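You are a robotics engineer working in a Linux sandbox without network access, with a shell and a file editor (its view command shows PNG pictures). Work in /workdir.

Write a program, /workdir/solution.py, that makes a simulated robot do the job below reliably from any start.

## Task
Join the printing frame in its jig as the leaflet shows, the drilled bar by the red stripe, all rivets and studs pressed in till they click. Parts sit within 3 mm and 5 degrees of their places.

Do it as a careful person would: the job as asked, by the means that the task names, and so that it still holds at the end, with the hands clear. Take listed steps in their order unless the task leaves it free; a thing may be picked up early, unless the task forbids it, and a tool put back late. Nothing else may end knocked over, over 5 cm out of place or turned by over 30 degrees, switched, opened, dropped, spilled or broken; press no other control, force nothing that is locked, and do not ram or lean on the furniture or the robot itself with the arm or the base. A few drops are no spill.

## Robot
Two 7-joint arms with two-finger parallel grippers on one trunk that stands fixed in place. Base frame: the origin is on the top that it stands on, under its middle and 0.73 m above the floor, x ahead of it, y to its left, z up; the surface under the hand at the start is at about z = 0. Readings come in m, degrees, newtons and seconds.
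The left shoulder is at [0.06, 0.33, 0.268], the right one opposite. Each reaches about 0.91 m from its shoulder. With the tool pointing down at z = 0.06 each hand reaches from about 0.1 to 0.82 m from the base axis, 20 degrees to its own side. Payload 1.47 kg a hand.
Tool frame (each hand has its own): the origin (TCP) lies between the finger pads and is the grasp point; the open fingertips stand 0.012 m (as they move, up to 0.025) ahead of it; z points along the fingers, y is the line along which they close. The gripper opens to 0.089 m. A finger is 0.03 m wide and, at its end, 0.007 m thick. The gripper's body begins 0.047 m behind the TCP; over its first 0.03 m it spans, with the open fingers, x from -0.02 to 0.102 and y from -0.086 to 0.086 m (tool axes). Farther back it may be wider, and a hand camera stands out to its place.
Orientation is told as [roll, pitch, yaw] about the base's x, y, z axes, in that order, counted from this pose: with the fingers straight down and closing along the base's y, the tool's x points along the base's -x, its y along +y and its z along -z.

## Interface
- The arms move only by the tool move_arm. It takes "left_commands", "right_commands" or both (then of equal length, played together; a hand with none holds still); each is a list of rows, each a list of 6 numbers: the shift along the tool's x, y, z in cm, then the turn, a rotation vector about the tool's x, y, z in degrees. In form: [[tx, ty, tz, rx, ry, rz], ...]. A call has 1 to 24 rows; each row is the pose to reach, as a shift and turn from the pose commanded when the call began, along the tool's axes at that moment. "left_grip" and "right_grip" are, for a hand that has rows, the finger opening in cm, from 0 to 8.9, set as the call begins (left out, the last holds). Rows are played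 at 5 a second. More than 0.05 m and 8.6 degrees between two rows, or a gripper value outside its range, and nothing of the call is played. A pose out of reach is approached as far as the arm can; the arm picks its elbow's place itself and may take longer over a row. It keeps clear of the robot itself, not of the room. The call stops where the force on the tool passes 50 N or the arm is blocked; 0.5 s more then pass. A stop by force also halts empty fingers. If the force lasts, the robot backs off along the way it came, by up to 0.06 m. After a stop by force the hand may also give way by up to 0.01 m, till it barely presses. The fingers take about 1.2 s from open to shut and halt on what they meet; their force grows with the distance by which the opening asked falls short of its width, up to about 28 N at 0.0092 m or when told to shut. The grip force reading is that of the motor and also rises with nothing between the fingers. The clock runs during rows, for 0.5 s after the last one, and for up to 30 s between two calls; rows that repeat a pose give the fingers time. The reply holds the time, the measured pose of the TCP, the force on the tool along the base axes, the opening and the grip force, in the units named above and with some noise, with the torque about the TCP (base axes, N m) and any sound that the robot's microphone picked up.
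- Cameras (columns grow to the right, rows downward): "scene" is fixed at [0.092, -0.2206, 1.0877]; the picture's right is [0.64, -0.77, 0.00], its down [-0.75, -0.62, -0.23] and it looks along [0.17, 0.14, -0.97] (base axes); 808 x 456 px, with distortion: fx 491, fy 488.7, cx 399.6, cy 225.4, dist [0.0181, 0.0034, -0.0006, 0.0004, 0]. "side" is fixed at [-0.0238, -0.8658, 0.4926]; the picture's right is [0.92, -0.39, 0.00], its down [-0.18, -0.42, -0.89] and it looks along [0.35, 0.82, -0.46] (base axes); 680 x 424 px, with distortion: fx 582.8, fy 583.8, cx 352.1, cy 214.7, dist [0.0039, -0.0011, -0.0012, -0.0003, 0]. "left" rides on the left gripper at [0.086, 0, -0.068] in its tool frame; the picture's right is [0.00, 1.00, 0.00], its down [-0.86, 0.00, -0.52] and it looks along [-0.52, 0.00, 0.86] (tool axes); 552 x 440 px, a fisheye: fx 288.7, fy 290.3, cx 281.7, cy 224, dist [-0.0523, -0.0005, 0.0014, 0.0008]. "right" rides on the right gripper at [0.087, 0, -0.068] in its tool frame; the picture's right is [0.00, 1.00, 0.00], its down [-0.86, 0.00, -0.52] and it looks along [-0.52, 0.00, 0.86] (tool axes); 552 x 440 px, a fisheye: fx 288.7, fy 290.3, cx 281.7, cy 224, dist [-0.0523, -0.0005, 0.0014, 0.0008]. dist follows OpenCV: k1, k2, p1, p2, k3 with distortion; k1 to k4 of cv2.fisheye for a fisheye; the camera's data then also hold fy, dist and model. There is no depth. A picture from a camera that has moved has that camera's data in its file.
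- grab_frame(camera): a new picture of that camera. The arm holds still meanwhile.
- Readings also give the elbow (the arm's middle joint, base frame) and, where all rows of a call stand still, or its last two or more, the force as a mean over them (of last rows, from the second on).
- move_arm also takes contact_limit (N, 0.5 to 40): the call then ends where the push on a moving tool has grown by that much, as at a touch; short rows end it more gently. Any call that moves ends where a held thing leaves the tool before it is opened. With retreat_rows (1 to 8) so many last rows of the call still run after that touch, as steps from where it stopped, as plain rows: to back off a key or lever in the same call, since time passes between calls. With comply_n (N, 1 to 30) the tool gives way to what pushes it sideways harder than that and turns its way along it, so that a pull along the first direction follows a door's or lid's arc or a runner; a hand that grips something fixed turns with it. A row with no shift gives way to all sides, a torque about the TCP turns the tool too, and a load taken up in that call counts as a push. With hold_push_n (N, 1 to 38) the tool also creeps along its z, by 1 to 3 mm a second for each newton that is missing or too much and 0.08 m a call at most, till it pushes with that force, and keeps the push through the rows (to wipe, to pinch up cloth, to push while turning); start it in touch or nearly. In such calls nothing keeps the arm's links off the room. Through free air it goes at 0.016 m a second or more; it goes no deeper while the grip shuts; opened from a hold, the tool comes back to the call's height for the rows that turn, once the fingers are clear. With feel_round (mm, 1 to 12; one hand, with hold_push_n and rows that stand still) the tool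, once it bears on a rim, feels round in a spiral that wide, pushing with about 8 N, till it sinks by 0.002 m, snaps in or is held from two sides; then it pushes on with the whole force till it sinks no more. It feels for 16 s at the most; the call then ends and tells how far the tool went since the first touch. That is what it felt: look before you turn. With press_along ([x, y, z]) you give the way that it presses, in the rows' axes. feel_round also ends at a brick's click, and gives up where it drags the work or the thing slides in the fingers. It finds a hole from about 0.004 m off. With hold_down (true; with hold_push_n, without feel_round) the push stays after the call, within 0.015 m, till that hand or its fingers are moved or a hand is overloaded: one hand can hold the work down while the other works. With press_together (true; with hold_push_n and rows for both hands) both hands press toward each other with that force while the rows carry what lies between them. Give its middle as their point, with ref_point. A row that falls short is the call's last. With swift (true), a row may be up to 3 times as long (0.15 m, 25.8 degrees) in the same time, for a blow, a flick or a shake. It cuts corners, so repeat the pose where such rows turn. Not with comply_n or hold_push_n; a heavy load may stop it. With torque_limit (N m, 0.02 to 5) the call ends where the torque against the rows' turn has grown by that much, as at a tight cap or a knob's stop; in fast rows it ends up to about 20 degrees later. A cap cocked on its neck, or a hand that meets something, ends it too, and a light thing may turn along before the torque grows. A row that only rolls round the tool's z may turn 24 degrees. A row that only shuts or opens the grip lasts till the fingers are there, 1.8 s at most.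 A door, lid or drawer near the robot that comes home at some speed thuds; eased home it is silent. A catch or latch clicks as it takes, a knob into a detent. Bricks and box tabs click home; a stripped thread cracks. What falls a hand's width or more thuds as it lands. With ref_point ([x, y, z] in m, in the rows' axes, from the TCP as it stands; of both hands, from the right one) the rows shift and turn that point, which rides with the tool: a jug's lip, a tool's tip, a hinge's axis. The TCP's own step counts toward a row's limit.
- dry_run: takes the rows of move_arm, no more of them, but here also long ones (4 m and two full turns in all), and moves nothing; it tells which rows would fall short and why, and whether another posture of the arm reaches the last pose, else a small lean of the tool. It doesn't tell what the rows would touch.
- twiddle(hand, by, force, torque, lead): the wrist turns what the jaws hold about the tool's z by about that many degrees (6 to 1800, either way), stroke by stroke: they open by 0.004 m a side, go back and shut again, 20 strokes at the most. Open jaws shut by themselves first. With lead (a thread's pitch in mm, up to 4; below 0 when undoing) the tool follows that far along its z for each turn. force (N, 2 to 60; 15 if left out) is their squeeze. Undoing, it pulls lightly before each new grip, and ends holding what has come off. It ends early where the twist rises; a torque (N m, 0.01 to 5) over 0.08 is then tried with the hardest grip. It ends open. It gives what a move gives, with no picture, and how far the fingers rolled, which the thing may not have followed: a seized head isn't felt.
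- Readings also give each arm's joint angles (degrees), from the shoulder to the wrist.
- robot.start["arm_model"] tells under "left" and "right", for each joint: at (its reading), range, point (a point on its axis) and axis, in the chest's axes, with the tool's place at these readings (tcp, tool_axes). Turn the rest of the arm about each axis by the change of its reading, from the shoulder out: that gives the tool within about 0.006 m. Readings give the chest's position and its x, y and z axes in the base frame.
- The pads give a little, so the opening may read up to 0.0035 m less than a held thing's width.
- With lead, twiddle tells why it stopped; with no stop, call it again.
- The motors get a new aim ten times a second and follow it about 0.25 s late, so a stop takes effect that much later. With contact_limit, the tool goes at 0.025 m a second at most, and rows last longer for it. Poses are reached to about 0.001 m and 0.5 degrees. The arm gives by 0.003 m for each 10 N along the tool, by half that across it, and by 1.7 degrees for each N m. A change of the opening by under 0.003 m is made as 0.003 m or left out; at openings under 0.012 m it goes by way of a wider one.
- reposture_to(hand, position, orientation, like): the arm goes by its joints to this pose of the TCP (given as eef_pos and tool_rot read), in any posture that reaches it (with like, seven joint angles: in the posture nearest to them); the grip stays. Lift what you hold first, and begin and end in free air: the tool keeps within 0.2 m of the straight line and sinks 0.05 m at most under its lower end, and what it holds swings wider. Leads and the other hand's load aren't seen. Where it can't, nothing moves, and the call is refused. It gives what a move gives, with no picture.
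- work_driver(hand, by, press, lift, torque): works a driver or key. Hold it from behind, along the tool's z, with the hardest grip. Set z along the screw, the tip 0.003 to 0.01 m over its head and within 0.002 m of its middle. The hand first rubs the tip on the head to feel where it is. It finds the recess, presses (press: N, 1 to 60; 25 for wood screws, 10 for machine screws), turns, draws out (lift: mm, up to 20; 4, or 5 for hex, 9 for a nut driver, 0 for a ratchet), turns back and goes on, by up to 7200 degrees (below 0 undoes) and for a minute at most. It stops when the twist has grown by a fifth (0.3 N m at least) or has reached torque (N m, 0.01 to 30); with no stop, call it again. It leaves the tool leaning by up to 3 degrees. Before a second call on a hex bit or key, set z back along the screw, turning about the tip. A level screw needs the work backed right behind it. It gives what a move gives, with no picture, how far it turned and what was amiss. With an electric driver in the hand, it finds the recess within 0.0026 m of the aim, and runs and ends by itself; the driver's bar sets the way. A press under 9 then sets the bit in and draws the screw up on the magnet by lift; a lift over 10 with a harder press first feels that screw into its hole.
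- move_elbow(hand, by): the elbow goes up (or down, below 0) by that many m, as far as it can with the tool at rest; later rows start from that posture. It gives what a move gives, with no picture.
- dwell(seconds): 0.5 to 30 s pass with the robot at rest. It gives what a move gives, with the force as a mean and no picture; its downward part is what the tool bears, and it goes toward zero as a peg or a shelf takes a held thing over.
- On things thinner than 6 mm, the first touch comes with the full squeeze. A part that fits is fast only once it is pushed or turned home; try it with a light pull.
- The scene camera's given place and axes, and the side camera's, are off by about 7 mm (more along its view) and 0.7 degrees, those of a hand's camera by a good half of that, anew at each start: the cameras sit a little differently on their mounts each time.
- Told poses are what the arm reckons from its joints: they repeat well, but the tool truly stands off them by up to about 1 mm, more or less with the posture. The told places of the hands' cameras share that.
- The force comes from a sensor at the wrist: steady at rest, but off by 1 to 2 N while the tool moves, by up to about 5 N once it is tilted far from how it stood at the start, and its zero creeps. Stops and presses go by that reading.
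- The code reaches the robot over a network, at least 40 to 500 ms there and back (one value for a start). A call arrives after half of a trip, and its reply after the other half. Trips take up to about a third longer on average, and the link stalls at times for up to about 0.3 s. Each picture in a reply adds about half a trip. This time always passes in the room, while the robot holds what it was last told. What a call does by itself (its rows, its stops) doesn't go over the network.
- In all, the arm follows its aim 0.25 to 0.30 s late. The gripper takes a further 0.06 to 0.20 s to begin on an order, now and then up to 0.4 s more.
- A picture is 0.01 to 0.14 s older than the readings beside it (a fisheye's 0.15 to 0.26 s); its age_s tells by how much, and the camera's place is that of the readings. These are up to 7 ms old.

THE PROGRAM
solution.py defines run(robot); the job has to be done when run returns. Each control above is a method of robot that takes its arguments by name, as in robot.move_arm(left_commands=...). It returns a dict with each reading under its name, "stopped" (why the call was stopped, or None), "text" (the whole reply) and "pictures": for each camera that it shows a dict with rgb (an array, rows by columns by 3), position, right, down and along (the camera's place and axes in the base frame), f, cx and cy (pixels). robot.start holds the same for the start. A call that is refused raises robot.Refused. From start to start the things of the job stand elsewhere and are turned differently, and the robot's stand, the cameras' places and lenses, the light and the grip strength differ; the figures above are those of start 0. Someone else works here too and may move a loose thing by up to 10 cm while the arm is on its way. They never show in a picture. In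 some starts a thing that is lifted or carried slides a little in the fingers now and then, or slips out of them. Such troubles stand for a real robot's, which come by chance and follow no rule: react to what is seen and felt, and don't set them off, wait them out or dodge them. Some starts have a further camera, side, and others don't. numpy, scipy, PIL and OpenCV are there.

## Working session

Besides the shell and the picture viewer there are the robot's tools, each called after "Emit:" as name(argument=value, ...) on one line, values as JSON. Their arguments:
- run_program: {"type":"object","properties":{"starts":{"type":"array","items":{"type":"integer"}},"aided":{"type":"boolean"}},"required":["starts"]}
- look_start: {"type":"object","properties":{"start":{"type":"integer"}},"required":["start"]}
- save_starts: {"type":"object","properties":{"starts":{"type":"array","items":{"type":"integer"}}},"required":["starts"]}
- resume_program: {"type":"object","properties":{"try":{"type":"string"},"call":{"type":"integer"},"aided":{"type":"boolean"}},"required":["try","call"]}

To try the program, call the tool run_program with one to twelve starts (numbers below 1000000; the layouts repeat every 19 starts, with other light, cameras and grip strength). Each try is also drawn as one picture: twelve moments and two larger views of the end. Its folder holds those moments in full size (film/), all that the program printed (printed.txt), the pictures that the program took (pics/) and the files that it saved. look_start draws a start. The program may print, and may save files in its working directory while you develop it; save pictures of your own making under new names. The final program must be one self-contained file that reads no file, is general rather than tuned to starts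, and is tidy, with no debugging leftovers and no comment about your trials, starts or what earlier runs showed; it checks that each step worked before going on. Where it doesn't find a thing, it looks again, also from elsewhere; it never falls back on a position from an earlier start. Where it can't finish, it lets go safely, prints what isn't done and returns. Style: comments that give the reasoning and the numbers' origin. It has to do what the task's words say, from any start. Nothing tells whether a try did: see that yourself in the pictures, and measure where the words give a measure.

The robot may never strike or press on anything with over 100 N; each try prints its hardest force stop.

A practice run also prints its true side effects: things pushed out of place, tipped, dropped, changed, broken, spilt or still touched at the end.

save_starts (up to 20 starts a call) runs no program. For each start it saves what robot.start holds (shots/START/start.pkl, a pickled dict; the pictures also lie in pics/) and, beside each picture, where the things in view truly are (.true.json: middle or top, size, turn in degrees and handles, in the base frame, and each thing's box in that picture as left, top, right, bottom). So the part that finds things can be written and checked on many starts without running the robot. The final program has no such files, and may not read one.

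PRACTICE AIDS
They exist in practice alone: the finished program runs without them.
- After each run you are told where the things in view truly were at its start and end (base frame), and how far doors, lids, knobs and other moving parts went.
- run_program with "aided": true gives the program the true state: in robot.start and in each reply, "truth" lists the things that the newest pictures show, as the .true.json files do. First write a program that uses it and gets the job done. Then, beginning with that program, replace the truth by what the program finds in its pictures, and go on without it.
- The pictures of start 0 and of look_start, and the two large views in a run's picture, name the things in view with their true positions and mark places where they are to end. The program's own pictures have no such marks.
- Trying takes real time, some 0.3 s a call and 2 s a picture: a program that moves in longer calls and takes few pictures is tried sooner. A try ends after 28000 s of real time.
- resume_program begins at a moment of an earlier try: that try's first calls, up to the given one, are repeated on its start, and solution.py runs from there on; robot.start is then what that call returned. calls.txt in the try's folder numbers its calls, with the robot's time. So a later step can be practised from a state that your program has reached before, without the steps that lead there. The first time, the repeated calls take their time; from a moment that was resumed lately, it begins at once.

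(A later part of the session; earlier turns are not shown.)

```bash
cd /workdir; cat src/c_kin.py src/d_vision.py
```

```text
# ---------------------------------------------------------------------------
# The arms: kinematics and the room that they take up
# ---------------------------------------------------------------------------

# Links as robot.start["arm_model"] gives them with all joints at zero. The joints then turn
# about z, y, z, y, z, y, z; the left arm counts the turns about z the other way.
UPPER_ARM = np.array([0.0525, 0, 0.293])
FOREARM = np.array([-0.0775, 0, 0.3425])
WRIST_TO_TCP = np.array([-0.076, 0, 0.2468])
FLANGE_TO_TOOL = np.diag([-1.0, -1.0, 1.0])

# Balls that cover the right arm's links, as the fixed cameras show them: (joint whose frame
# carries the ball, x, y, z, radius). The left arm is its mirror image.
LINK_BALLS = np.array(
    [(1, 0, y, 0, 0.07) for y in (-0.05, 0.05)]
    + [(2, 0, 0, z, 0.065) for z in (0.1, 0.17, 0.24)]
    + [(3, 0, y, 0, 0.064) for y in (-0.07, -0.03, 0.02)]
    + [(3, -0.06, -0.04, 0.05, 0.065), (3, -0.0775, 0, 0.1, 0.06), (3, -0.0775, 0, 0.16, 0.055)]
    + [(4, 0, -0.045, -0.13, 0.04), (4, 0, -0.085, -0.07, 0.04), (4, 0, -0.085, 0, 0.045)]
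    + [(4, 0, y, 0, 0.048) for y in (-0.04, 0.01)]
    + [(5, -0.076, 0, z, 0.048) for z in (-0.035, 0.01, 0.06)]
    + [(6, 0, 0, 0.11, 0.043)])


def turns(axis, radians):
    """A stack of rotations about y (axis 1) or z (axis 2)."""
    i, j = (2, 0) if axis == 1 else (0, 1)
    R = np.zeros(np.shape(radians) + (3, 3))
    R[..., axis, axis] = 1
    R[..., i, i] = R[..., j, j] = np.cos(radians)
    R[..., j, i] = np.sin(radians)
    R[..., i, j] = -np.sin(radians)
    return R


class Linkage:
    """One arm's joints. Postures are rows of seven angles in degrees, as the robot reads them."""

    def __init__(self, start, hand):
        model = start["arm_model"][hand]
        self.shoulder = np.array(model["point"][0]) + start["chest position"]
        self.limits = np.array(model["range"])
        self.sign = np.array([-1, 1, -1, 1, -1, 1, -1]) if hand == "left" else np.ones(7)

    def frames(self, q):
        """Origin and axes of each joint's frame, for a stack of postures."""
        q = np.radians(np.atleast_2d(q) * self.sign)
        R, axes = np.eye(3), []
        for i in range(7):
            R = R @ turns(2 - i % 2, q[:, i])
            axes.append(R)
        shoulder = np.tile(self.shoulder, (len(q), 1))
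        elbow = shoulder + axes[2] @ UPPER_ARM
        wrist = elbow + axes[3] @ FOREARM
        origins = [shoulder] * 3 + [elbow, wrist, wrist, wrist + axes[5][:, :, 0] * WRIST_TO_TCP[0]]
        return np.stack(origins, 1), np.stack(axes, 1)

    def tools(self, q):
        origins, axes = self.frames(q)
        T = np.tile(np.eye(4), (len(origins), 1, 1))
        T[:, :3, 3] = origins[:, 5] + axes[:, 5] @ WRIST_TO_TCP
        T[:, :3, :3] = axes[:, 6] @ FLANGE_TO_TOOL
        return T

    def balls(self, q):
        origins, axes = self.frames(q)
        k = LINK_BALLS[:, 0].astype(int)
        mirrored = LINK_BALLS[:, 1:4] * [1, self.sign[0], 1]
        return origins[:, k] + np.einsum("nkij,kj->nki", axes[:, k], mirrored)

    def slack(self, q):
        """Degrees left to the nearest joint limit."""
        return np.minimum(q - self.limits[:, 0], self.limits[:, 1] - q).min(-1)

    def postures(self, T):
        """Postures that reach the tool pose T: the last joint is swept and the others follow."""
        q7 = np.radians(np.arange(-174, 175, 1.5))
        R6 = T[:3, :3] @ FLANGE_TO_TOOL @ turns(2, -q7)
        reach = T[:3, 3] - R6 @ WRIST_TO_TCP - self.shoulder
        a, b = np.linalg.norm(UPPER_ARM), np.linalg.norm(FOREARM)
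        bend = ((reach ** 2).sum(1) - a * a - b * b) / (2 * a * b)
        q4 = np.arccos(np.clip(bend, -1, 1)) + np.radians(angle(UPPER_ARM, FOREARM))
        R4 = turns(1, q4)
        # The elbow swings round the line from shoulder to wrist till the axes of the fifth
        # and the sixth joint are square to each other.
        line, local_line = unit(reach), unit(UPPER_ARM + R4 @ FOREARM)
        local_across = np.cross(Y, local_line)
        along, across = (R4[:, :, 2] * local_line).sum(1), (R4[:, :, 2] * local_across).sum(1)
        slant = (R6[:, :, 1] * line).sum(1)
        side = R6[:, :, 1] - slant[:, None] * line
        swing = -along * slant / (across * np.linalg.norm(side, axis=1) + 1e-12)
        possible = (np.abs(bend) < 0.97) & (np.abs(swing) <= 1)
        local = np.stack([local_line, local_across, np.cross(local_line, local_across)], 1)
        found = []
        for way in (1, -1):
            sine = way * np.sqrt(np.clip(1 - swing ** 2, 0, 1))
            n = swing[:, None] * unit(side) + sine[:, None] * np.cross(line, unit(side))
            R3 = np.stack([line, n, np.cross(line, n)], 2) @ local
            rest = np.swapaxes(R3 @ R4, 1, 2) @ R6
            q5, q6 = np.arctan2(-rest[:, 0, 1], rest[:, 1, 1]), np.arctan2(-rest[:, 2, 0], rest[:, 2, 2])
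            for lean in (1, -1):
                q1 = np.arctan2(lean * R3[:, 1, 2], lean * R3[:, 0, 2])
                q2 = lean * np.arccos(np.clip(R3[:, 2, 2], -1, 1))
                q3 = np.arctan2(lean * R3[:, 2, 1], -lean * R3[:, 2, 0])
                found.append(np.column_stack([q1, q2, q3, q4, q5, q6, q7])[possible])
        q = np.degrees(np.vstack(found)) * self.sign
        return q[self.slack(q) > 0]

    def follow(self, q, T):
        """The posture at T that the least joint motion leads to from q, as in a row of move_arm."""
        q = np.array(q, float)
        for _ in range(30):
            origins, axes = (part[0] for part in self.frames(q))
            tcp = origins[5] + axes[5] @ WRIST_TO_TCP
            turn = Rotation.from_matrix(T[:3, :3] @ (axes[6] @ FLANGE_TO_TOOL).T).as_rotvec()
            error = np.r_[T[:3, 3] - tcp, 0.3 * turn]
            if np.linalg.norm(error) < 0.1 * MM:
                return q
            spin = np.array([axes[i][:, 2 - i % 2] for i in range(7)])
            J = np.vstack([np.cross(spin, tcp - origins).T, 0.3 * spin.T])
            step = J.T @ np.linalg.solve(J @ J.T + 1e-4 * np.eye(6), error)
            q += np.degrees(step * min(1, 0.15 / np.abs(step).max())) * self.sign
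        return None


# ---------------------------------------------------------------------------
# Pictures
# ---------------------------------------------------------------------------

def step(value, low, high):
    return np.clip((value - low) / (high - low), 0, 1)


def likeness(colour, material):
    """0 to 1: how much a colour looks like the material. The table's grey is (1, 1, 1)."""
    r, g, b = np.moveaxis(colour, -1, 0)
    light = (r + g + b) / 3
    green, blue = (g + 0.01) / (r + 0.01), (b + 0.01) / (r + 0.01)
    if material == "yellow":
        return step(blue, 0.62, 0.36) * step(green, 0.66, 0.76)
    if material == "red":
        return step(green, 0.68, 0.46)
    if material == "plate":
        return step(blue, 1.06, 1.17)
    if material == "black":
        # Dark and colourless; in deep shade it takes on the tint of what is near.
        grey = np.maximum(step(blue, 0.74, 0.95), 0.6 * step(light, 0.16, 0.08))
        return step(light, 0.72, 0.45) * grey * (1 - step(blue, 1.12, 1.22) * step(light, 0.3, 0.5))
    if material == "hole":
        return step(light, 0.62, 0.32)
    if material == "paper":
        return step(light, 1.0, 1.5)
    timber = step(blue, 0.9, 0.76) * step(green, 0.5, 0.62)
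    return timber * step(light, 0.3, 0.95) * step(blue, 0.3, 0.42) if material == "wood" else timber


def table_grey(rgb):
    """The table's colour in a wide picture, where it is the commonest nearly grey one."""
    pixels = rgb.reshape(-1, 3)[::5].astype(float)
    light = pixels.mean(1)
    tint = pixels / np.maximum(light, 1)[:, None]
    lit = (light > 90) & (light < 200)
    grey = np.median(tint[lit & (np.abs(tint - 1).max(1) < 0.16)], axis=0)
    for _ in range(4):
        alike = lit & (np.abs(tint - grey).max(1) < 0.04)
        grey = np.median(tint[alike], axis=0)
    return grey * np.median(light[alike])


class Camera:
    """What is learnt about a hand's camera: its colour cast and how it really sits on its mount."""

    def __init__(self, rgb):
        self.grey = table_grey(rgb).astype(np.float32)
        self.mount = np.eye(4)


class View:
    """A picture of a hand's fisheye camera, with the tool's pose and opening at that time."""

    def __init__(self, camera, picture, tool, opening):
        self.camera, self.tool, self.opening = camera, tool, opening
        axes = np.column_stack([picture["right"], picture["down"], picture["along"]])
        self.told = pose(picture["position"], Rotation.from_matrix(axes).as_matrix())
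        self.slip = np.eye(4)  # the arm's own error in this posture, where it has been found
        self.focal = np.array([picture["f"], picture["fy"]])
        self.centre = np.array([picture["cx"], picture["cy"]])
        self.lens = np.r_[picture["dist"][::-1], 1]
        rgb = np.asarray(picture["rgb"], np.float32)
        self.colour = cv2.GaussianBlur(rgb, (0, 0), 0.8) / camera.grey
        self.maps, self.masked_for = {}, None

    @property
    def T(self):
        return self.told @ self.camera.mount @ self.slip

    def project(self, points):
        local = apply(inv(self.T), points)
        radius = np.hypot(local[..., 0], local[..., 1]) + 1e-12
        off_axis = np.arctan2(radius, local[..., 2])
        scale = off_axis * np.polyval(self.lens, off_axis ** 2) / radius
        return self.centre + self.focal * local[..., :2] * scale[..., None]

    def rays(self, pixels):
        flat = (np.asarray(pixels, float) - self.centre) / self.focal
        radius = np.linalg.norm(flat, axis=-1) + 1e-12
        off_axis = radius
        for _ in range(6):
            off_axis = radius / np.polyval(self.lens, np.minimum(off_axis, 1.5) ** 2)
        local = np.concatenate([flat * (np.sin(off_axis) / radius)[..., None], np.cos(off_axis)[..., None]], -1)
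        return local @ self.T[:3, :3].T

    def sample(self, image, pixels):
        """The image at these pixels, interpolated."""
        count = pixels[..., 0].size
        grid = np.zeros((count // 1024 + 1, 1024, 2), np.float32)
        grid.reshape(-1, 2)[:count] = pixels.reshape(-1, 2)
        values = cv2.remap(image, grid, None, cv2.INTER_LINEAR)
        return values.reshape((-1,) + image.shape[2:])[:count].reshape(pixels.shape[:-1] + image.shape[2:])

    def map(self, material):
        if material not in self.maps:
            self.maps[material] = likeness(self.colour, material).astype(np.float32)
        return self.maps[material]

    def clear(self):
        """1 where the picture shows the room, 0 on the gripper and outside the lens's circle."""
        if self.masked_for is not self.camera.mount:
            self.masked_for = self.camera.mount
            height, width = self.colour.shape[:2]
            mask = np.zeros((height, width), np.uint8)
            cv2.circle(mask, tuple(int(c) for c in self.centre), 280, 1, -1)
            for solid in gripper_shape(self.opening, with_camera=False):
                ends = solid.corners[solid.edges[:, :2]]
                points = ends[:, :1] + np.linspace(0, 1, 6)[:, None] * (ends[:, 1:] - ends[:, :1])
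                pixels = np.clip(self.project(apply(self.tool, points.reshape(-1, 3))), -2000, 2000)
                cv2.fillConvexPoly(mask, cv2.convexHull(np.round(pixels).astype(np.int32)), 0)
            mask[[0, -1]] = mask[:, [0, -1]] = 0
            self.maps["clear"] = cv2.erode(mask, np.ones((5, 5), np.uint8)).astype(np.float32)
        return self.maps["clear"]

    def sees(self, points):
        return self.sample(self.clear(), self.project(points)) > 0.5

    def cast(self, pixels, things):
        """Distance and material of what the models put at each pixel."""
        rays = self.rays(pixels)
        depth, material = np.full(len(rays), np.inf), np.full(len(rays), "", object)
        for thing in things:
            origin, local = apply(inv(thing.T), self.T[:3, 3]), rays @ thing.T[:3, :3]
            for solid in thing.solids:
                t = solid.entry(origin, local)
                material[t < depth] = solid.material
                depth = np.minimum(depth, t)
        return depth, material


# ---------------------------------------------------------------------------
# Fitting shapes to pictures by their edges
# ---------------------------------------------------------------------------

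class Outline:
    """Points on the edges of a thing that a view should show, and where it does show them."""

    SPACING = 3.0  # pixels

    def __init__(self, view, thing, others=(), masked=True):
        self.view, self.thing = view, thing
        eye = apply(inv(thing.T), view.T[:3, 3])
        parts = [self.points_of(k, solid, eye) for k, solid in enumerate(thing.solids)]
        self.local, along, inward, self.crease, self.lit, self.solid, self.edge = map(np.concatenate, zip(*parts))
        world = apply(thing.T, self.local)
        self.pixel = view.project(world)
        tangent = unit(view.project(apply(thing.T, self.local + 1e-4 * along)) - self.pixel + 1e-12)
        self.normal = tangent[:, ::-1] * [1, -1]
        inner = view.project(apply(thing.T, self.local + 1e-4 * inward)) - self.pixel
        self.normal *= np.where((inner * self.normal).sum(1) > 0, -1, 1)[:, None]
        self.material = np.array([solid.material for solid in thing.solids], object)[self.solid]
        seam = np.zeros(len(world), bool)
        for k, solid in enumerate(thing.solids):
            seam |= (self.solid != k) & (self.material == solid.material) & (solid.gap(self.local) < 0.05 * MM)
        self.keep(~seam & (view.sees(world) | (not masked)))
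        # An edge counts where nothing hides it and another material lies beyond it.
        things = [thing, *others]
        distance = np.linalg.norm(apply(thing.T, self.local) - view.T[:3, 3], axis=1)
        front, _ = view.cast(self.pixel, things)
        _, inside = view.cast(self.pixel - 1.5 * self.normal, things)
        behind, outside = view.cast(self.pixel + 1.5 * self.normal, things)
        open_beyond = (outside != self.material) & (behind > distance - 4 * MM)
        # The dim sides of wood can't be told from a wooden board behind them.
        lost = (self.material == "wood") & ~self.lit & (view.sample(view.map("timber"), self.pixel + 4 * self.normal) > 0.5)
        self.keep((front > distance - 1.5 * MM) & (inside == self.material) & (self.crease | open_beyond) & ~lost)

    def points_of(self, number, solid, eye):
        facing = solid.planes[:, :3] @ eye + solid.planes[:, 3] > 0
        first, second = facing[solid.edges[:, 2]], facing[solid.edges[:, 3]]
        # Wood has too little contrast in its outline alone. Its upper faces are lit best, so the
        # sharp edges between those and the sides show as well.
        normals = solid.planes[solid.edges[:, 2:], :3]
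        rise = normals @ self.thing.T[2, :3]
        lit = ((rise > 0.75) & np.column_stack([first, second])).any(1) & (solid.material == "wood")
        crease = first & second & lit
        chosen = np.flatnonzero((first != second) | crease)
        a, b = solid.corners[solid.edges[chosen, 0]], solid.corners[solid.edges[chosen, 1]]
        length = np.linalg.norm(np.subtract(*self.view.project(apply(self.thing.T, [a, b]))), axis=1)
        count = np.clip(np.round(length / self.SPACING), 1, 60).astype(int)
        index = np.repeat(np.arange(len(chosen)), count)
        share = (np.arange(len(index)) - np.repeat(np.cumsum(count) - count, count) + 0.5) / count[index]
        local = a[index] + share[:, None] * (b - a)[index]
        edge = chosen[index]
        lower_face = normals[edge, rise[edge].argmin(1)]
        inward = np.where(crease[edge, None], -lower_face, unit(solid.middle - local))
        return local, unit(b - a)[index], inward, crease[edge], lit[edge], np.full(len(edge), number), edge

    def keep(self, mask):
        for name in ("local", "crease", "lit", "solid", "edge", "pixel", "normal", "material"):
            setattr(self, name, getattr(self, name)[mask])

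    def measure(self, reach):
        """Searches `reach` pixels to both sides for the real edges: their offset and how sure it is."""
        steps = np.arange(-reach - 3, reach + 3.1, 0.5)
        tangent = self.normal[:, ::-1] * [1, -1]
        line = self.pixel[:, None] + steps[:, None] * self.normal[:, None]
        colour = np.mean([self.view.sample(self.view.colour, line + side * tangent[:, None])
                          for side in (-1, 0, 1)], axis=0)
        change = colour[:, 4:-8] - colour[:, 8:-4]  # inside minus outside, a pixel to each side
        slope = np.linalg.norm(change, axis=2)
        inside, outside = colour[:, 2:-10], colour[:, 10:-2]
        dimming = change.mean(2) / (colour[:, 6:-6].mean(2) + 0.15)
        strength = np.zeros_like(slope)
        for material in set(self.material):
            rows = self.material == material
            name = "timber" if material == "wood" else material
            strength[rows] = np.maximum(likeness(inside[rows], name) - likeness(outside[rows], name), 0)
        strength *= step(slope / (colour[:, 6:-6].mean(2) + 0.15), 0.03, 0.25)
        # Lit wood also ends where it gets darker, and black where it gets lighter.
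        shaded = self.lit[:, None] * step(dimming, 0.02, 0.25) * likeness(inside, "timber")
        lighter = (self.material == "black")[:, None] * step(-dimming, 0.1, 0.5) * likeness(inside, "black")
        strength = np.max([strength, shaded, lighter], axis=0)
        # The edge lies where the colour changes fastest; of several, the nearer is likelier.
        peak = (slope[:, 1:-1] >= slope[:, :-2]) & (slope[:, 1:-1] > slope[:, 2:])
        places = steps[7:-7]
        best = (peak * np.sqrt(strength[:, 1:-1]) * np.exp(-(places / reach) ** 2)).argmax(1)
        rows = np.arange(len(best))
        before, here, after = (slope[rows, best + k] for k in range(3))
        self.offset = places[best] + np.clip(0.25 * (before - after) / (before - 2 * here + after - 1e-9), -0.25, 0.25)
        self.sure = peak[rows, best] * step(strength[rows, best + 1], 0.02, 0.4)
        self.found = self.pixel + self.offset[:, None] * self.normal
        return self

    def errors(self):
        """Offsets of the found edges as things stand now, and their change as a point moves."""
        world = apply(self.thing.T, self.local)
        pixel = self.view.project(world)
        rate = np.column_stack([((self.view.project(world + 1e-5 * axis) - pixel) * self.normal).sum(1) / 1e-5
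                                for axis in (X, Y, Z)])
        return ((self.found - pixel) * self.normal).sum(1), rate, world

    def weights(self, error, reach):
        return self.sure / (1 + (error / max(0.6, 0.25 * reach)) ** 2) ** 2

    def hits(self):
        return self.sure * np.exp(-(self.offset / 1.3) ** 2)


# How far a thing may be off along and about x, y and z (m, rad) when its fit begins.
HELD = 1e-6
FLAT = np.array([0.01, 0.01, HELD, HELD, HELD, 0.1])  # it can only have slid on what it lies on
FREE = np.array([0.01, 0.01, 0.01, 0.3, 0.3, 0.3])


def fit(thing, views, spread=FREE, reaches=(6, 4, 3, 3), others=(), axes=np.eye(3)):
    """The thing, moved along and about these axes till its edges match those in the views."""
    thing, total = thing.at(thing.T), np.zeros(6)
    for reach in reaches:
        outlines = [Outline(view, thing, others).measure(reach) for view in views]
        for _ in range(3):
            H, g = np.diag(1 / spread ** 2), -total / spread ** 2
            for outline in outlines:
                error, rate, world = outline.errors()
                J = np.hstack([rate @ axes, np.cross(world - thing.position, rate) @ axes])
                weighted = J.T * outline.weights(error, reach)
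                H, g = H + weighted @ J, g + weighted @ error
            change = np.linalg.solve(H, g)
            total += change
            frame = pose(thing.position, axes)
            thing.T = frame @ nudge(change) @ inv(frame) @ thing.T
    return thing


def support(thing, views, others=(), where=None):
    """The share of the thing's visible edge points at which the views do show an edge."""
    hits = []
    for view in views:
        outline = Outline(view, thing, others).measure(3)
        hits.append(outline.hits() if where is None else outline.hits()[where(outline)])
    hits = np.concatenate(hits)
    return hits.sum() / (len(hits) + 10)


def calibrate(camera, views, jig):
    """Finds how the camera sits on the hand, and the jig's pose, from pictures of the jig.

    The fingers, which are in every picture, tell where the camera is; the jig, seen from several
    sides, tells how it is turned. Each picture may be off by the arm's own error.
    """
    spread = np.r_[[3 * MM] * 2, 5 * MM, [0.006] * 3, 10 * FLAT, np.tile([0.5 * MM] * 3 + [0.002] * 3, len(views))]
    total = np.zeros(len(spread))
    for reach in (16, 12, 8, 6, 4, 3, 3):
        outlines = []
        for k, view in enumerate(views):
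            fingers = Thing("fingers", finger_shape(view.opening), view.tool)
            tips = Outline(view, fingers, masked=False)
            tips.keep(tips.local[:, 2] > fingertip(view.opening) - 22 * MM)
            outlines += [(k, tips.measure(reach)), (k, Outline(view, jig).measure(reach))]
        for _ in range(3):
            H, g = np.diag(1 / spread ** 2), -total / spread ** 2
            for k, outline in outlines:
                view, on_jig = outline.view, outline.thing is jig
                slip, view.slip = view.slip, view.slip if on_jig else np.eye(4)
                error, rate, world = outline.errors()
                turned_rate = rate @ view.T[:3, :3]
                J = np.zeros((len(error), len(spread)))
                J[:, :6] = -np.hstack([turned_rate, np.cross(apply(inv(view.T), world), turned_rate)])
                view.slip = slip
                if on_jig:
                    rate = rate @ jig.T[:3, :3]
                    J[:, 6:12] = np.hstack([rate, np.cross(outline.local, rate)])
                    J[:, 12 + 6 * k:18 + 6 * k] = J[:, :6]
                weighted = J.T * outline.weights(error, reach)
                H, g = H + weighted @ J, g + weighted @ error
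            change = np.linalg.solve(H, g)
            total += change
            camera.mount = camera.mount @ nudge(change[:6])
            jig.T = jig.T @ nudge(change[6:12])
            for k, view in enumerate(views):
                view.slip = view.slip @ nudge(change[12 + 6 * k:18 + 6 * k])
```

```bash
cd /workdir; cat src/dd_find.py src/e_room.py
```

```text
# ---------------------------------------------------------------------------
# Finding things
# ---------------------------------------------------------------------------

TABLE = ((0.0, 0.72), (-0.62, 0.56))  # its extent in x and y
CELL = 3 * MM


def plan_map(views, material, points):
    """How much the views agree that the material is at these points, and how many see each."""
    total, count = 0, 0
    for view in views:
        pixels = view.project(points)
        seen = view.sample(view.clear(), pixels)
        total, count = total + seen * view.sample(view.map(material), pixels), count + seen
    return total / np.maximum(count, 1), count


def grid(area, z, cell=CELL):
    x, y = np.meshgrid(*(np.arange(low, high, cell) for low, high in area))
    return np.dstack([x, y, np.full(x.shape, z)])


def search(views, patches, yaws, count=1):
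    """The likeliest places of a pattern on the table, as (score, pose), best first.

    A patch is a level rectangle in mm: (material, z, x range, y range, weight).
    """
    layers = {(material, z): plan_map(views, material, grid(TABLE, z * MM))[0] for material, z, *_ in patches}
    size = int(max(np.hypot(np.abs(xs).max(), np.abs(ys).max()) for _, _, xs, ys, _ in patches) * MM / CELL) + 2
    cells = grid([(-size, size + 1)] * 2, 0, 1) * CELL / MM
    scores = []
    for yaw in yaws:
        x, y, _ = np.moveaxis(cells @ rot(Z, yaw), -1, 0)
        kernels = dict.fromkeys(layers, 0)
        for material, z, xs, ys, weight in patches:
            inside = step(np.minimum(np.minimum(x - min(xs), max(xs) - x), np.minimum(y - min(ys), max(ys) - y)), -1.5, 1.5)
            kernels[material, z] = kernels[material, z] + weight * inside / inside.sum()
        scores.append(sum(cv2.filter2D(layers[key], -1, kernel, borderType=cv2.BORDER_CONSTANT)
                          for key, kernel in kernels.items()))
    best, turn = np.max(scores, axis=0), np.argmax(scores, axis=0)
    peaks = np.argwhere(best == cv2.dilate(best, np.ones((7, 7))))
    places = grid(TABLE, 0)
    return [(best[i, j], upright(*places[i, j], yaws[turn[i, j]]))
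            for i, j in peaks[np.argsort(-best[tuple(peaks.T)])[:count]]]


def find_jig(views):
    """The jig, by its yellow stops round a blue plate and by the stripe, or None."""
    patches = [("red", PLATE, (-65, 65), (110, 122), 0.35), ("plate", PLATE, (-90, 90), (-65, 65), 0.25)]
    for i, j in itertools.product((-1, 1), repeat=2):
        patches.append(("yellow", 26, (94 * i, 128 * i), (106 * j, 116 * j), 0.08))
        patches.append(("yellow", 26, (131 * i, 141 * i), (69 * j, 103 * j), 0.08))
    score, T = search(views, patches, np.arange(0, 360, 4))[0]
    return fit(Thing("jig", JIG, T), views, FLAT, (14, 10, 6, 4, 3)) if score > 0.45 else None


def find_board(views):
    """The rivets' board, a light block on a dark base, or None."""
    patches = [("wood", 33, (-46, 46), (-86, 86), 0.6), ("timber", 9, (-66, 66), (-106, 106), 0.4)]
    for side in (-1, 1):
        patches.append(("timber", 9, (76 * side, 96 * side), (-100, 100), -0.25))
        patches.append(("timber", 9, (-60, 60), (116 * side, 136 * side), -0.25))
    score, T = search(views, patches, np.arange(0, 180, 4))[0]
    board = fit(Thing("board", RIVET_BOARD, T), views, FLAT, (12, 8, 5, 3))
    return board if score > 0.4 and support(board, views) > 0.3 else None


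def find_bars(views, known):
    """The bars that the views show besides the known things, however they have come to lie."""
    candidates = []
    for half, top in itertools.product((130, 105), (33, 25)):
        patches = [("wood", top, (4 - half, half - 4), (-11, 11), 1.0)]
        for side in (-1, 1):
            patches.append(("wood", top, (-half, half), (16 * side, 24 * side), -0.4))
            patches.append(("wood", top, ((half + 5) * side, (half + 20) * side), (-11, 11), -0.1))
        candidates += [(score, half, shifted(T, (top - 12) * MM * Z))
                       for score, T in search(views, patches, np.arange(0, 180, 3), 8) if score > 0.2]
    bars, tried = [], []
    for _, half, T in sorted(candidates, key=lambda candidate: -candidate[0]):
        column = T[:3, 3] + np.outer(np.arange(-20, 21, 5) * MM, Z)
        if any(thing.gap(column).min() < 3 * MM for thing in [*known, *bars, *tried] if thing.kind != "jig"):
            continue
        # The length that the search preferred isn't trusted: every kind of bar is tried at the
        # best place that was found for its own length, on each of its four faces.
        others, fits = [*known, *bars], []
        for kind, solids in BARS.items():
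            near = [(score, U) for score, other, U in candidates if (other == 105) == (kind == "short bar")
                    and abs((U[:3, 3] - T[:3, 3]) @ T[:3, 1]) < 12 * MM and apart(U, T)[0] < 0.06]
            for roll in (0, 90, 180, 270) if near else ():
                U = max(near, key=lambda candidate: candidate[0])[1] @ pose(axes=rot(X, roll))
                bar = fit(Thing(kind, solids, U), views, FREE, (10, 6, 3), others)
                fits.append((bar_evidence(bar, views, others), bar))
        evidence, bar = max(fits, key=lambda entry: entry[0])
        bar = fit(bar, views, FREE, (4, 3, 3), others)
        if DEBUG: print(' '.join('%s%.1f'%(b.kind[0], e) for e, b in fits), round(_, 2), round(support(bar, views, others), 2))
        (bars if support(bar, views, others) > 0.55 else tried).append(bar)
    return bars


def bar_evidence(bar, views, others):
    """How well the views bear a bar out. Its ends and holes tell most about its kind and side."""
    outlines = [Outline(view, bar, others).measure(3) for view in views]
    hits, local, material = (np.concatenate(part) for part in
                             zip(*[(o.hits(), o.local, o.material) for o in outlines]))
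    half = np.abs(bar.solids[1].corners[:, 0]).max()
    telling = (np.abs(local[:, 0]) > half - 28 * MM) | (material == "hole")
    # A bar on its back looks much like an upright one 12 mm lower, but bars seldom float.
    foot = bar.corners()[:, 2].min() / MM
    return ((hits - 0.4) * np.where(telling, 3, 1)).sum() / 100 - 0.25 * max(foot - 14, -2 - foot, 0)


class Blots:
    """Where the views show a pin's colour that the known things don't account for."""

    def __init__(self, views, material, known):
        self.views, self.material, self.depths = views, material, []
        for view in views:
            height, width = view.colour.shape[:2]
            pixels = np.mgrid[:width:2, :height:2].T + 0.5
            depth, what = view.cast(pixels.reshape(-1, 2), known)
            depth[(what == material) | (what == "hole")] = 0
            depth = cv2.erode(np.minimum(depth, 9).astype(np.float32).reshape(pixels.shape[:2]), np.ones((3, 3)))
            self.depths.append(cv2.resize(depth, (width, height), interpolation=cv2.INTER_NEAREST) * view.clear())

    def at(self, points):
        """The least likeness that a view shows at each point, and how many views see the point."""
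        least, count = 1, 0
        for view, depth in zip(self.views, self.depths):
            pixels = view.project(points)
            seen = view.sample(depth, pixels) > np.linalg.norm(points - view.T[:3, 3], axis=-1) - 3 * MM
            least, count = np.minimum(least, np.where(seen, view.sample(view.map(self.material), pixels), 1)), count + seen
        return least, count

    def thickest(self, area):
        """The places where most of that colour is packed together: the heads of pins."""
        points = np.array([grid(area, z) for z in np.arange(2 * MM, 60 * MM, CELL)])
        least, count = self.at(points)
        near, wide = (gaussian_filter(least * (count >= 2), spread, mode="constant") for spread in (1.4, (1.4, 5, 5)))
        mass = near - 1.5 * wide  # shadows and large dark things drop out
        peaks = (mass == maximum_filter(mass, 5)) & (mass > 0.08)
        return points[peaks][np.argsort(-mass[peaks])]


def pin_at(kind, head, direction):
    """A pin with the middle of its head here and its shank pointing this way."""
    axes = axes_from(-direction, np.cross(direction, [0.6, 0.8, 0.01]))
    return Thing(kind, PINS[kind], pose(head + HEAD_MIDDLE * direction, axes))


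def pin_evidence(pin, views, others):
    """The views' support for the outline of a pin's head and of its shank."""
    return [support(pin, views, others, lambda outline: outline.solid == part) for part in (0, 1)]


def pins_in_holes(views, places, known):
    """The pins that stand in holes at these places, which are on the wood's top."""
    pins = []
    for place in places:
        tries = [Thing(kind, solids, pose(place)) for kind, solids in PINS.items()]
        for pin in tries:
            least = [view.sample(view.map(pin.solids[0].material), view.project(place + 8 * MM * Z))
                     for view in views if view.sees(place + 8 * MM * Z)]
            if least and np.median(least) > 0.5:
                pin = fit(pin, views, FREE * [0.2, 0.2, 0.2, HELD, HELD, HELD], (6, 4, 3), known)
                if pin_evidence(pin, views, known)[0] > 0.45 and np.linalg.norm(pin.position - place) < 5 * MM:
                    pins.append(pin)
    return pins


def loose_pins(views, kind, known, area=TABLE):
    """The pins of a kind that lie about in the area, besides the known things."""
    rise = np.linspace(-1, 1, 400)  # directions that are spread evenly, by the golden angle
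    turn = 2.39996 * np.arange(400)
    directions = np.column_stack([np.sqrt(1 - rise ** 2) * np.cos(turn), np.sqrt(1 - rise ** 2) * np.sin(turn), rise])
    material, pins = PINS[kind][0].material, []
    blots = Blots(views, material, known)
    reach = HEAD_MIDDLE - PINS[kind][1].corners[:, 2].min()
    for head in blots.thickest(area)[:10]:
        if blots.at(head[None])[1][0] < 2:
            continue  # part of a pin that has been found
        shanks = head + directions[:, None] * np.linspace(0.4, 0.92, 6)[:, None] * reach
        least, count = blots.at(shanks)
        score = np.where(count > 0, least, 0.3).mean(1) - (shanks[:, -1, 2] < 0)
        fits = []
        for _ in range(3):
            direction = directions[score.argmax()]
            score[directions @ direction > 0.85] = -1
            pin = fit(pin_at(kind, head, direction), views, FREE * [0.4, 0.4, 0.4, 1, 1, 1], (7, 5, 3, 3), known + pins)
            fits.append((pin_evidence(pin, views, known + pins), pin))
        evidence, pin = max(fits, key=lambda entry: sum(entry[0]))
        if DEBUG: print(np.round(head*1000), np.round([f[0] for f in fits],2).tolist())
        if evidence[0] > 0.4 and sum(evidence) > 0.8:
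            pins.append(pin)
            blots = Blots(views, material, known + pins)
    return pins
DEBUG = False


# ---------------------------------------------------------------------------
# The room, and moving in it
# ---------------------------------------------------------------------------

class Trouble(Exception):
    """A step that didn't work out; the job looks again and tries anew."""


# The table stands in a corner. With the robot's stand at its nearest, the walls are 0.55 m to
# the left and 0.75 m ahead. A camera's pole leans back from between the arms, whose own
# columns are 0.1 m thick on feet of 0.13 m.
FIXTURES = Thing("fixtures", [
    box((-900, 900), (540, 900), (-100, 1200), "room"),
    box((740, 900), (-900, 900), (-100, 1200), "room"),
    box((-120, 90), (-50, 50), (0, 120), "room"),
    box((-700, 50), (-40, 40), (0, 1200), "room"),
    *(turned([(0, 68), (215, 50)], "room", (60, y)) for y in (-330, 330))], np.eye(4))

WRIST_BALLS = LINK_BALLS[:, 0] >= 4
OUTER_BALLS = LINK_BALLS[:, 0] >= 2
UPPER_BALLS = LINK_BALLS[:, 0] <= 2
LINK_MARGIN = 8 * MM


def skin(solids, spacing):
    """Points along the edges of solids."""
    points = []
    for solid in solids:
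        if not solid.marking:
            points.append(solid.corners)
            for a, b in solid.corners[solid.edges[:, :2]]:
                count = int(np.linalg.norm(b - a) / spacing)
                points.append(a + np.linspace(0, 1, count + 2)[1:-1, None] * (b - a))
    return np.vstack(points)


class Hand:
    """The room that a gripper takes up at some opening, with what it holds, in the tool's frame."""

    def __init__(self, opening, load=None):
        shape = gripper_shape(opening)
        self.thing = Thing("gripper", shape, np.eye(4))
        fingers, body = skin(shape[1:3] + shape[4:6], 6 * MM), skin(shape[:1] + shape[3::3] + shape[7:], 25 * MM)
        held = np.zeros((0, 3)) if load is None else apply(load.T, skin(load.solids, 20 * MM))
        self.points = np.vstack([fingers, body, held])
        # The body is known less well than the fingers, and is given 4 mm more.
        self.pads = np.r_[np.zeros(len(fingers)), np.full(len(body), 4 * MM), np.zeros(len(held))]


def room_around(points, pads, things, far=0.06):
    """Free room round each stack of points (..., n, 3), as far as `far`."""
    flat, pad = points.reshape(-1, 3), np.broadcast_to(pads, points.shape[:-1]).ravel()
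    gap = np.full(len(flat), far)
    for thing in things:
        corners = thing.corners()
        beyond = np.maximum(corners.min(0) - flat, flat - corners.max(0)).max(1)
        near = beyond - pad < far
        if near.any():
            gap[near] = np.minimum(gap[near], np.maximum(thing.gap(flat[near]), beyond[near]) - pad[near])
    return gap.reshape(points.shape[:-1]).min(-1)


def room_between(points, pads, balls, radii, far=0.06):
    """Free room between each stack of points (m, n, 3) and each stack of balls (m or 1, k, 3)."""
    squared = ((points ** 2).sum(2)[:, :, None] + (balls ** 2).sum(2)[:, None]
               - 2 * points @ np.swapaxes(balls, 1, 2))
    return np.minimum((np.sqrt(np.maximum(squared, 0)) - radii - np.reshape(pads, (-1, 1))).min((1, 2)), far)


def hand_room(T, hand, things):
    """Free room round a hand at the tool pose T: to the table and the things."""
    points = apply(T, hand.points)
    room = min((points[:, 2] - hand.pads).min(), room_around(points, hand.pads, [FIXTURES, *things]))
    # Small things could stand between those points, so they are also tried against the solids.
    for thing in things:
        if thing.kind in PINS and np.linalg.norm(thing.position - T[:3, 3]) < 0.25:
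            room = min(room, hand.thing.at(T).gap(thing.corners()).min())
    return room


class Arm:
    """One arm: its readings, its camera, and moves that are checked against the known things."""

    def __init__(self, robot, name, scene):
        self.robot, self.name, self.scene = robot, name, scene
        self.linkage = Linkage(robot.start, name)
        self.side = 1 if name == "left" else -1
        self.other = None
        self.load = None  # the held thing, at its pose in the tool's frame
        self.read(robot.start)
        self.aim = self.T  # the commanded pose, from which rows are counted
        picture = robot.start["pictures"][name]
        self.camera = Camera(picture["rgb"])
        self.first_view = View(self.camera, picture, self.T, self.opening)
        self.told_mount = inv(self.T) @ self.first_view.told

    def read(self, reply):
        name = self.name
        axes = Rotation.from_euler("xyz", reply[name + "_tool_rot"], degrees=True).as_matrix() @ DOWN
        self.T = pose(reply[name + "_eef_pos"], axes)
        self.q = np.array(reply[name + "_joint angles"], float)
        self.opening = max(0.0, reply[name + "_width"])
        self.squeeze = reply[name + "_finger_force"]
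        self.force = np.array(reply[name + "_ft_force"], float)
        self.reply = reply

    def call(self, control, **arguments):
        reply = getattr(self.robot, control)(**arguments)
        self.read(reply)
        self.other.read(reply)
        return reply

    def look(self):
        self.call("dwell", seconds=0.5)  # a picture is up to 0.26 s old, and the arm swings out first
        picture = self.robot.grab_frame(camera=self.name)["pictures"][self.name]
        view = View(self.camera, picture, self.T, self.opening)
        view.tool = view.told @ inv(self.told_mount)  # finer than the reading, which is rounded
        return view

    def hand(self):
        return Hand(self.opening, self.load)

    # -- planning

    def link_room(self, postures, hand, things):
        """Free room round the links, and between the hand and both arms, for each posture."""
        balls, radii = self.linkage.balls(postures), LINK_BALLS[:, 4]
        tools = self.linkage.tools(postures)
        points = hand.points[::4] @ np.swapaxes(tools[:, :3, :3], 1, 2) + tools[:, None, :3, 3]
        pads, padded = hand.pads[::4], radii + LINK_MARGIN
        other_balls = self.other.linkage.balls(self.other.q)
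        other_hand = apply(self.other.T, Hand(self.other.opening).points[::4])[None]
        return np.min([
            (balls[..., 2] - padded).min(1),
            room_around(balls[:, OUTER_BALLS][:, 2:], padded[OUTER_BALLS][2:], [FIXTURES, *things]),
            room_between(balls[:, WRIST_BALLS], radii[WRIST_BALLS], balls[:, UPPER_BALLS], radii[UPPER_BALLS]),
            room_between(points, pads, balls[:, ~WRIST_BALLS], radii[~WRIST_BALLS]),
            room_between(balls, padded, other_balls, padded),
            room_between(points, pads, other_balls, padded),
            room_between(other_hand, 0, balls, padded)], axis=0)

    def path_room(self, postures, hand, things):
        """Free room round the whole arm at each posture of a path."""
        tools = self.linkage.tools(postures)
        points = hand.points[::2] @ np.swapaxes(tools[:, :3, :3], 1, 2) + tools[:, None, :3, 3]
        other_hand = Hand(self.other.opening).thing.at(self.other.T)
        return np.min([(points[..., 2] - hand.pads[::2]).min(1),
                       room_around(points, hand.pads[::2], [FIXTURES, other_hand, *things]),
                       self.link_room(postures, hand, things)], axis=0)

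    def strain(self, postures):
        """How awkward postures are. Plain ones, far from the limits, are the most predictable."""
        q = np.atleast_2d(postures)
        twisted = (q[:, 0] / 120) ** 2 + (q[:, 2] / 70) ** 2 + (q[:, 4] / 120) ** 2
        return twisted + (np.maximum(25 - self.linkage.slack(q), 0) / 15) ** 2

    def choose(self, poses, hand, things, start=None):
        """Postures for tool poses that are to follow one another by straight moves, and their cost.

        The last pose is the tight one: the posture is chosen there, and followed backward.
        """
        candidates = self.linkage.postures(poses[-1])
        candidates = candidates[self.linkage.slack(candidates) > 3]
        if not len(candidates):
            return None
        start = self.q if start is None else start
        cost = self.strain(candidates) + np.abs(candidates - start).max(1) / 200
        order = np.argsort(cost)[:160]
        candidates, cost = candidates[order], cost[order]
        room = self.link_room(candidates, hand, things)
        cost = cost + 2 * (np.maximum(0.03 - room, 0) / 0.03) ** 2
        for k in [k for k in np.argsort(cost) if room[k] > 0][:12:3]:
            chain = [candidates[k]]
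            for T in poses[-2::-1]:
                q = self.linkage.follow(chain[0], T)
                if q is None or self.linkage.slack(q) < 3 or self.link_room(q, hand, things)[0] < 0:
                    break
                chain.insert(0, q)
            else:
                return chain, cost[k]
        return None

    def route(self, goal, things):
        """Postures to pass on the way to the goal, so that moves by the joints touch nothing."""
        hand = self.hand()
        ends = self.path_room(np.array([self.q, goal]), hand, things)

        def open_way(a, b):
            share = np.linspace(0, 1, int(np.abs(b - a).max() / 4) + 3)
            path = a + share[:, None] * (b - a)
            # 20 mm of room are asked for, less only near an end that has less itself.
            need = np.min([np.full(len(path), 0.02)]
                          + [room - 2 * MM + 0.0005 * np.abs(path - end).max(1)
                             for room, end in zip(ends, (self.q, goal))], axis=0)
            return (self.path_room(path, hand, things) >= need).all()

        def raised(q, by):
            return self.linkage.follow(q, shifted(self.linkage.tools(q)[0], by * Z))

        if open_way(self.q, goal):
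            return [goal]
        for height in (0.05, 0.1, 0.17):
            way = [self.q, raised(self.q, height), raised(goal, height), goal]
            if all(q is not None and self.linkage.slack(q) > 2 for q in way[1:3]):
                if all(open_way(a, b) for a, b in zip(way, way[1:])):
                    return way[1:]
        # Failing that, two trees of postures grow from both ends till they meet.
        random = np.random.default_rng(0)
        trees = [[[self.q]], [[goal]]]
        for attempt in range(400):
            aim = self.q + random.random() * (goal - self.q) + random.normal(0, 10 + attempt / 8, 7)
            if self.linkage.slack(aim) < 5 or self.path_room(aim[None], hand, things)[0] < 0.03:
                continue
            reached = []
            for tree in trees:
                branch = min(tree, key=lambda way: np.abs(way[-1] - aim).sum())
                if open_way(branch[-1], aim):
                    tree.append(branch + [aim])
                    reached.append(tree[-1])
            if len(reached) == 2:
                return reached[0][1:] + reached[1][-2::-1]
        raise Trouble("the %s arm finds no free way" % self.name)

    # -- moving

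    def swing(self, goal, splits=3):
        """One move by the joints. The robot refuses wide arcs, so those are cut in two."""
        T = self.linkage.tools(goal)[0]
        try:
            reply = self.call("reposture_to", hand=self.name, position=T[:3, 3].tolist(), like=goal.tolist(),
                              orientation=Rotation.from_matrix(T[:3, :3] @ DOWN).as_euler("xyz", True).tolist())
        except self.robot.Refused as refusal:
            if not splits:
                raise Trouble("a move of the %s arm is refused: %s" % (self.name, refusal))
            self.swing((self.q + goal) / 2, splits - 1)
            return self.swing(goal, splits - 1)
        self.aim = self.T if reply["stopped"] else T
        if reply["stopped"]:
            raise Trouble("the %s arm was stopped: %s" % (self.name, reply["stopped"]))

    def travel(self, goal, things=None):
        if np.abs(goal - self.q).max() > 0.5:
            for q in self.route(goal, self.scene.things() if things is None else things):
                self.swing(q)

    def travel_to(self, T):
        choice = self.choose([T], self.hand(), self.scene.things())
        if choice is None:
            raise Trouble("the %s arm can't reach %s" % (self.name, np.round(T[:3, 3], 2)))
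        self.travel(choice[0][0])

    def line(self, T, stride=0.025, opening=None, rest=0, **options):
        """A straight move of the tool in rows `stride` long. Returns why it stopped, if it did."""
        start = self.aim
        distance, turn = apart(start, T)
        count = int(np.clip(np.ceil(distance / stride), 1, 24 - rest))
        count = max(count, int(np.ceil(max(distance / 0.045, turn / 6))))
        rows = []
        for k in range(1, count + 1):
            local = inv(start) @ between(start, T, k / count)
            rows.append([*(100 * local[:3, 3]), *Rotation.from_matrix(local[:3, :3]).as_rotvec(degrees=True)])
        arguments = {self.name + "_commands": np.array(rows + rows[-1:] * rest).tolist(), **options}
        if opening is not None:
            arguments[self.name + "_grip"] = 100 * opening
        stopped = self.call("move_arm", **arguments)["stopped"]
        self.aim = self.T if stopped or apart(self.T, T)[0] > 3 * MM else T
        return stopped

    def set_opening(self, opening):
        self.line(self.aim, opening=opening)
```

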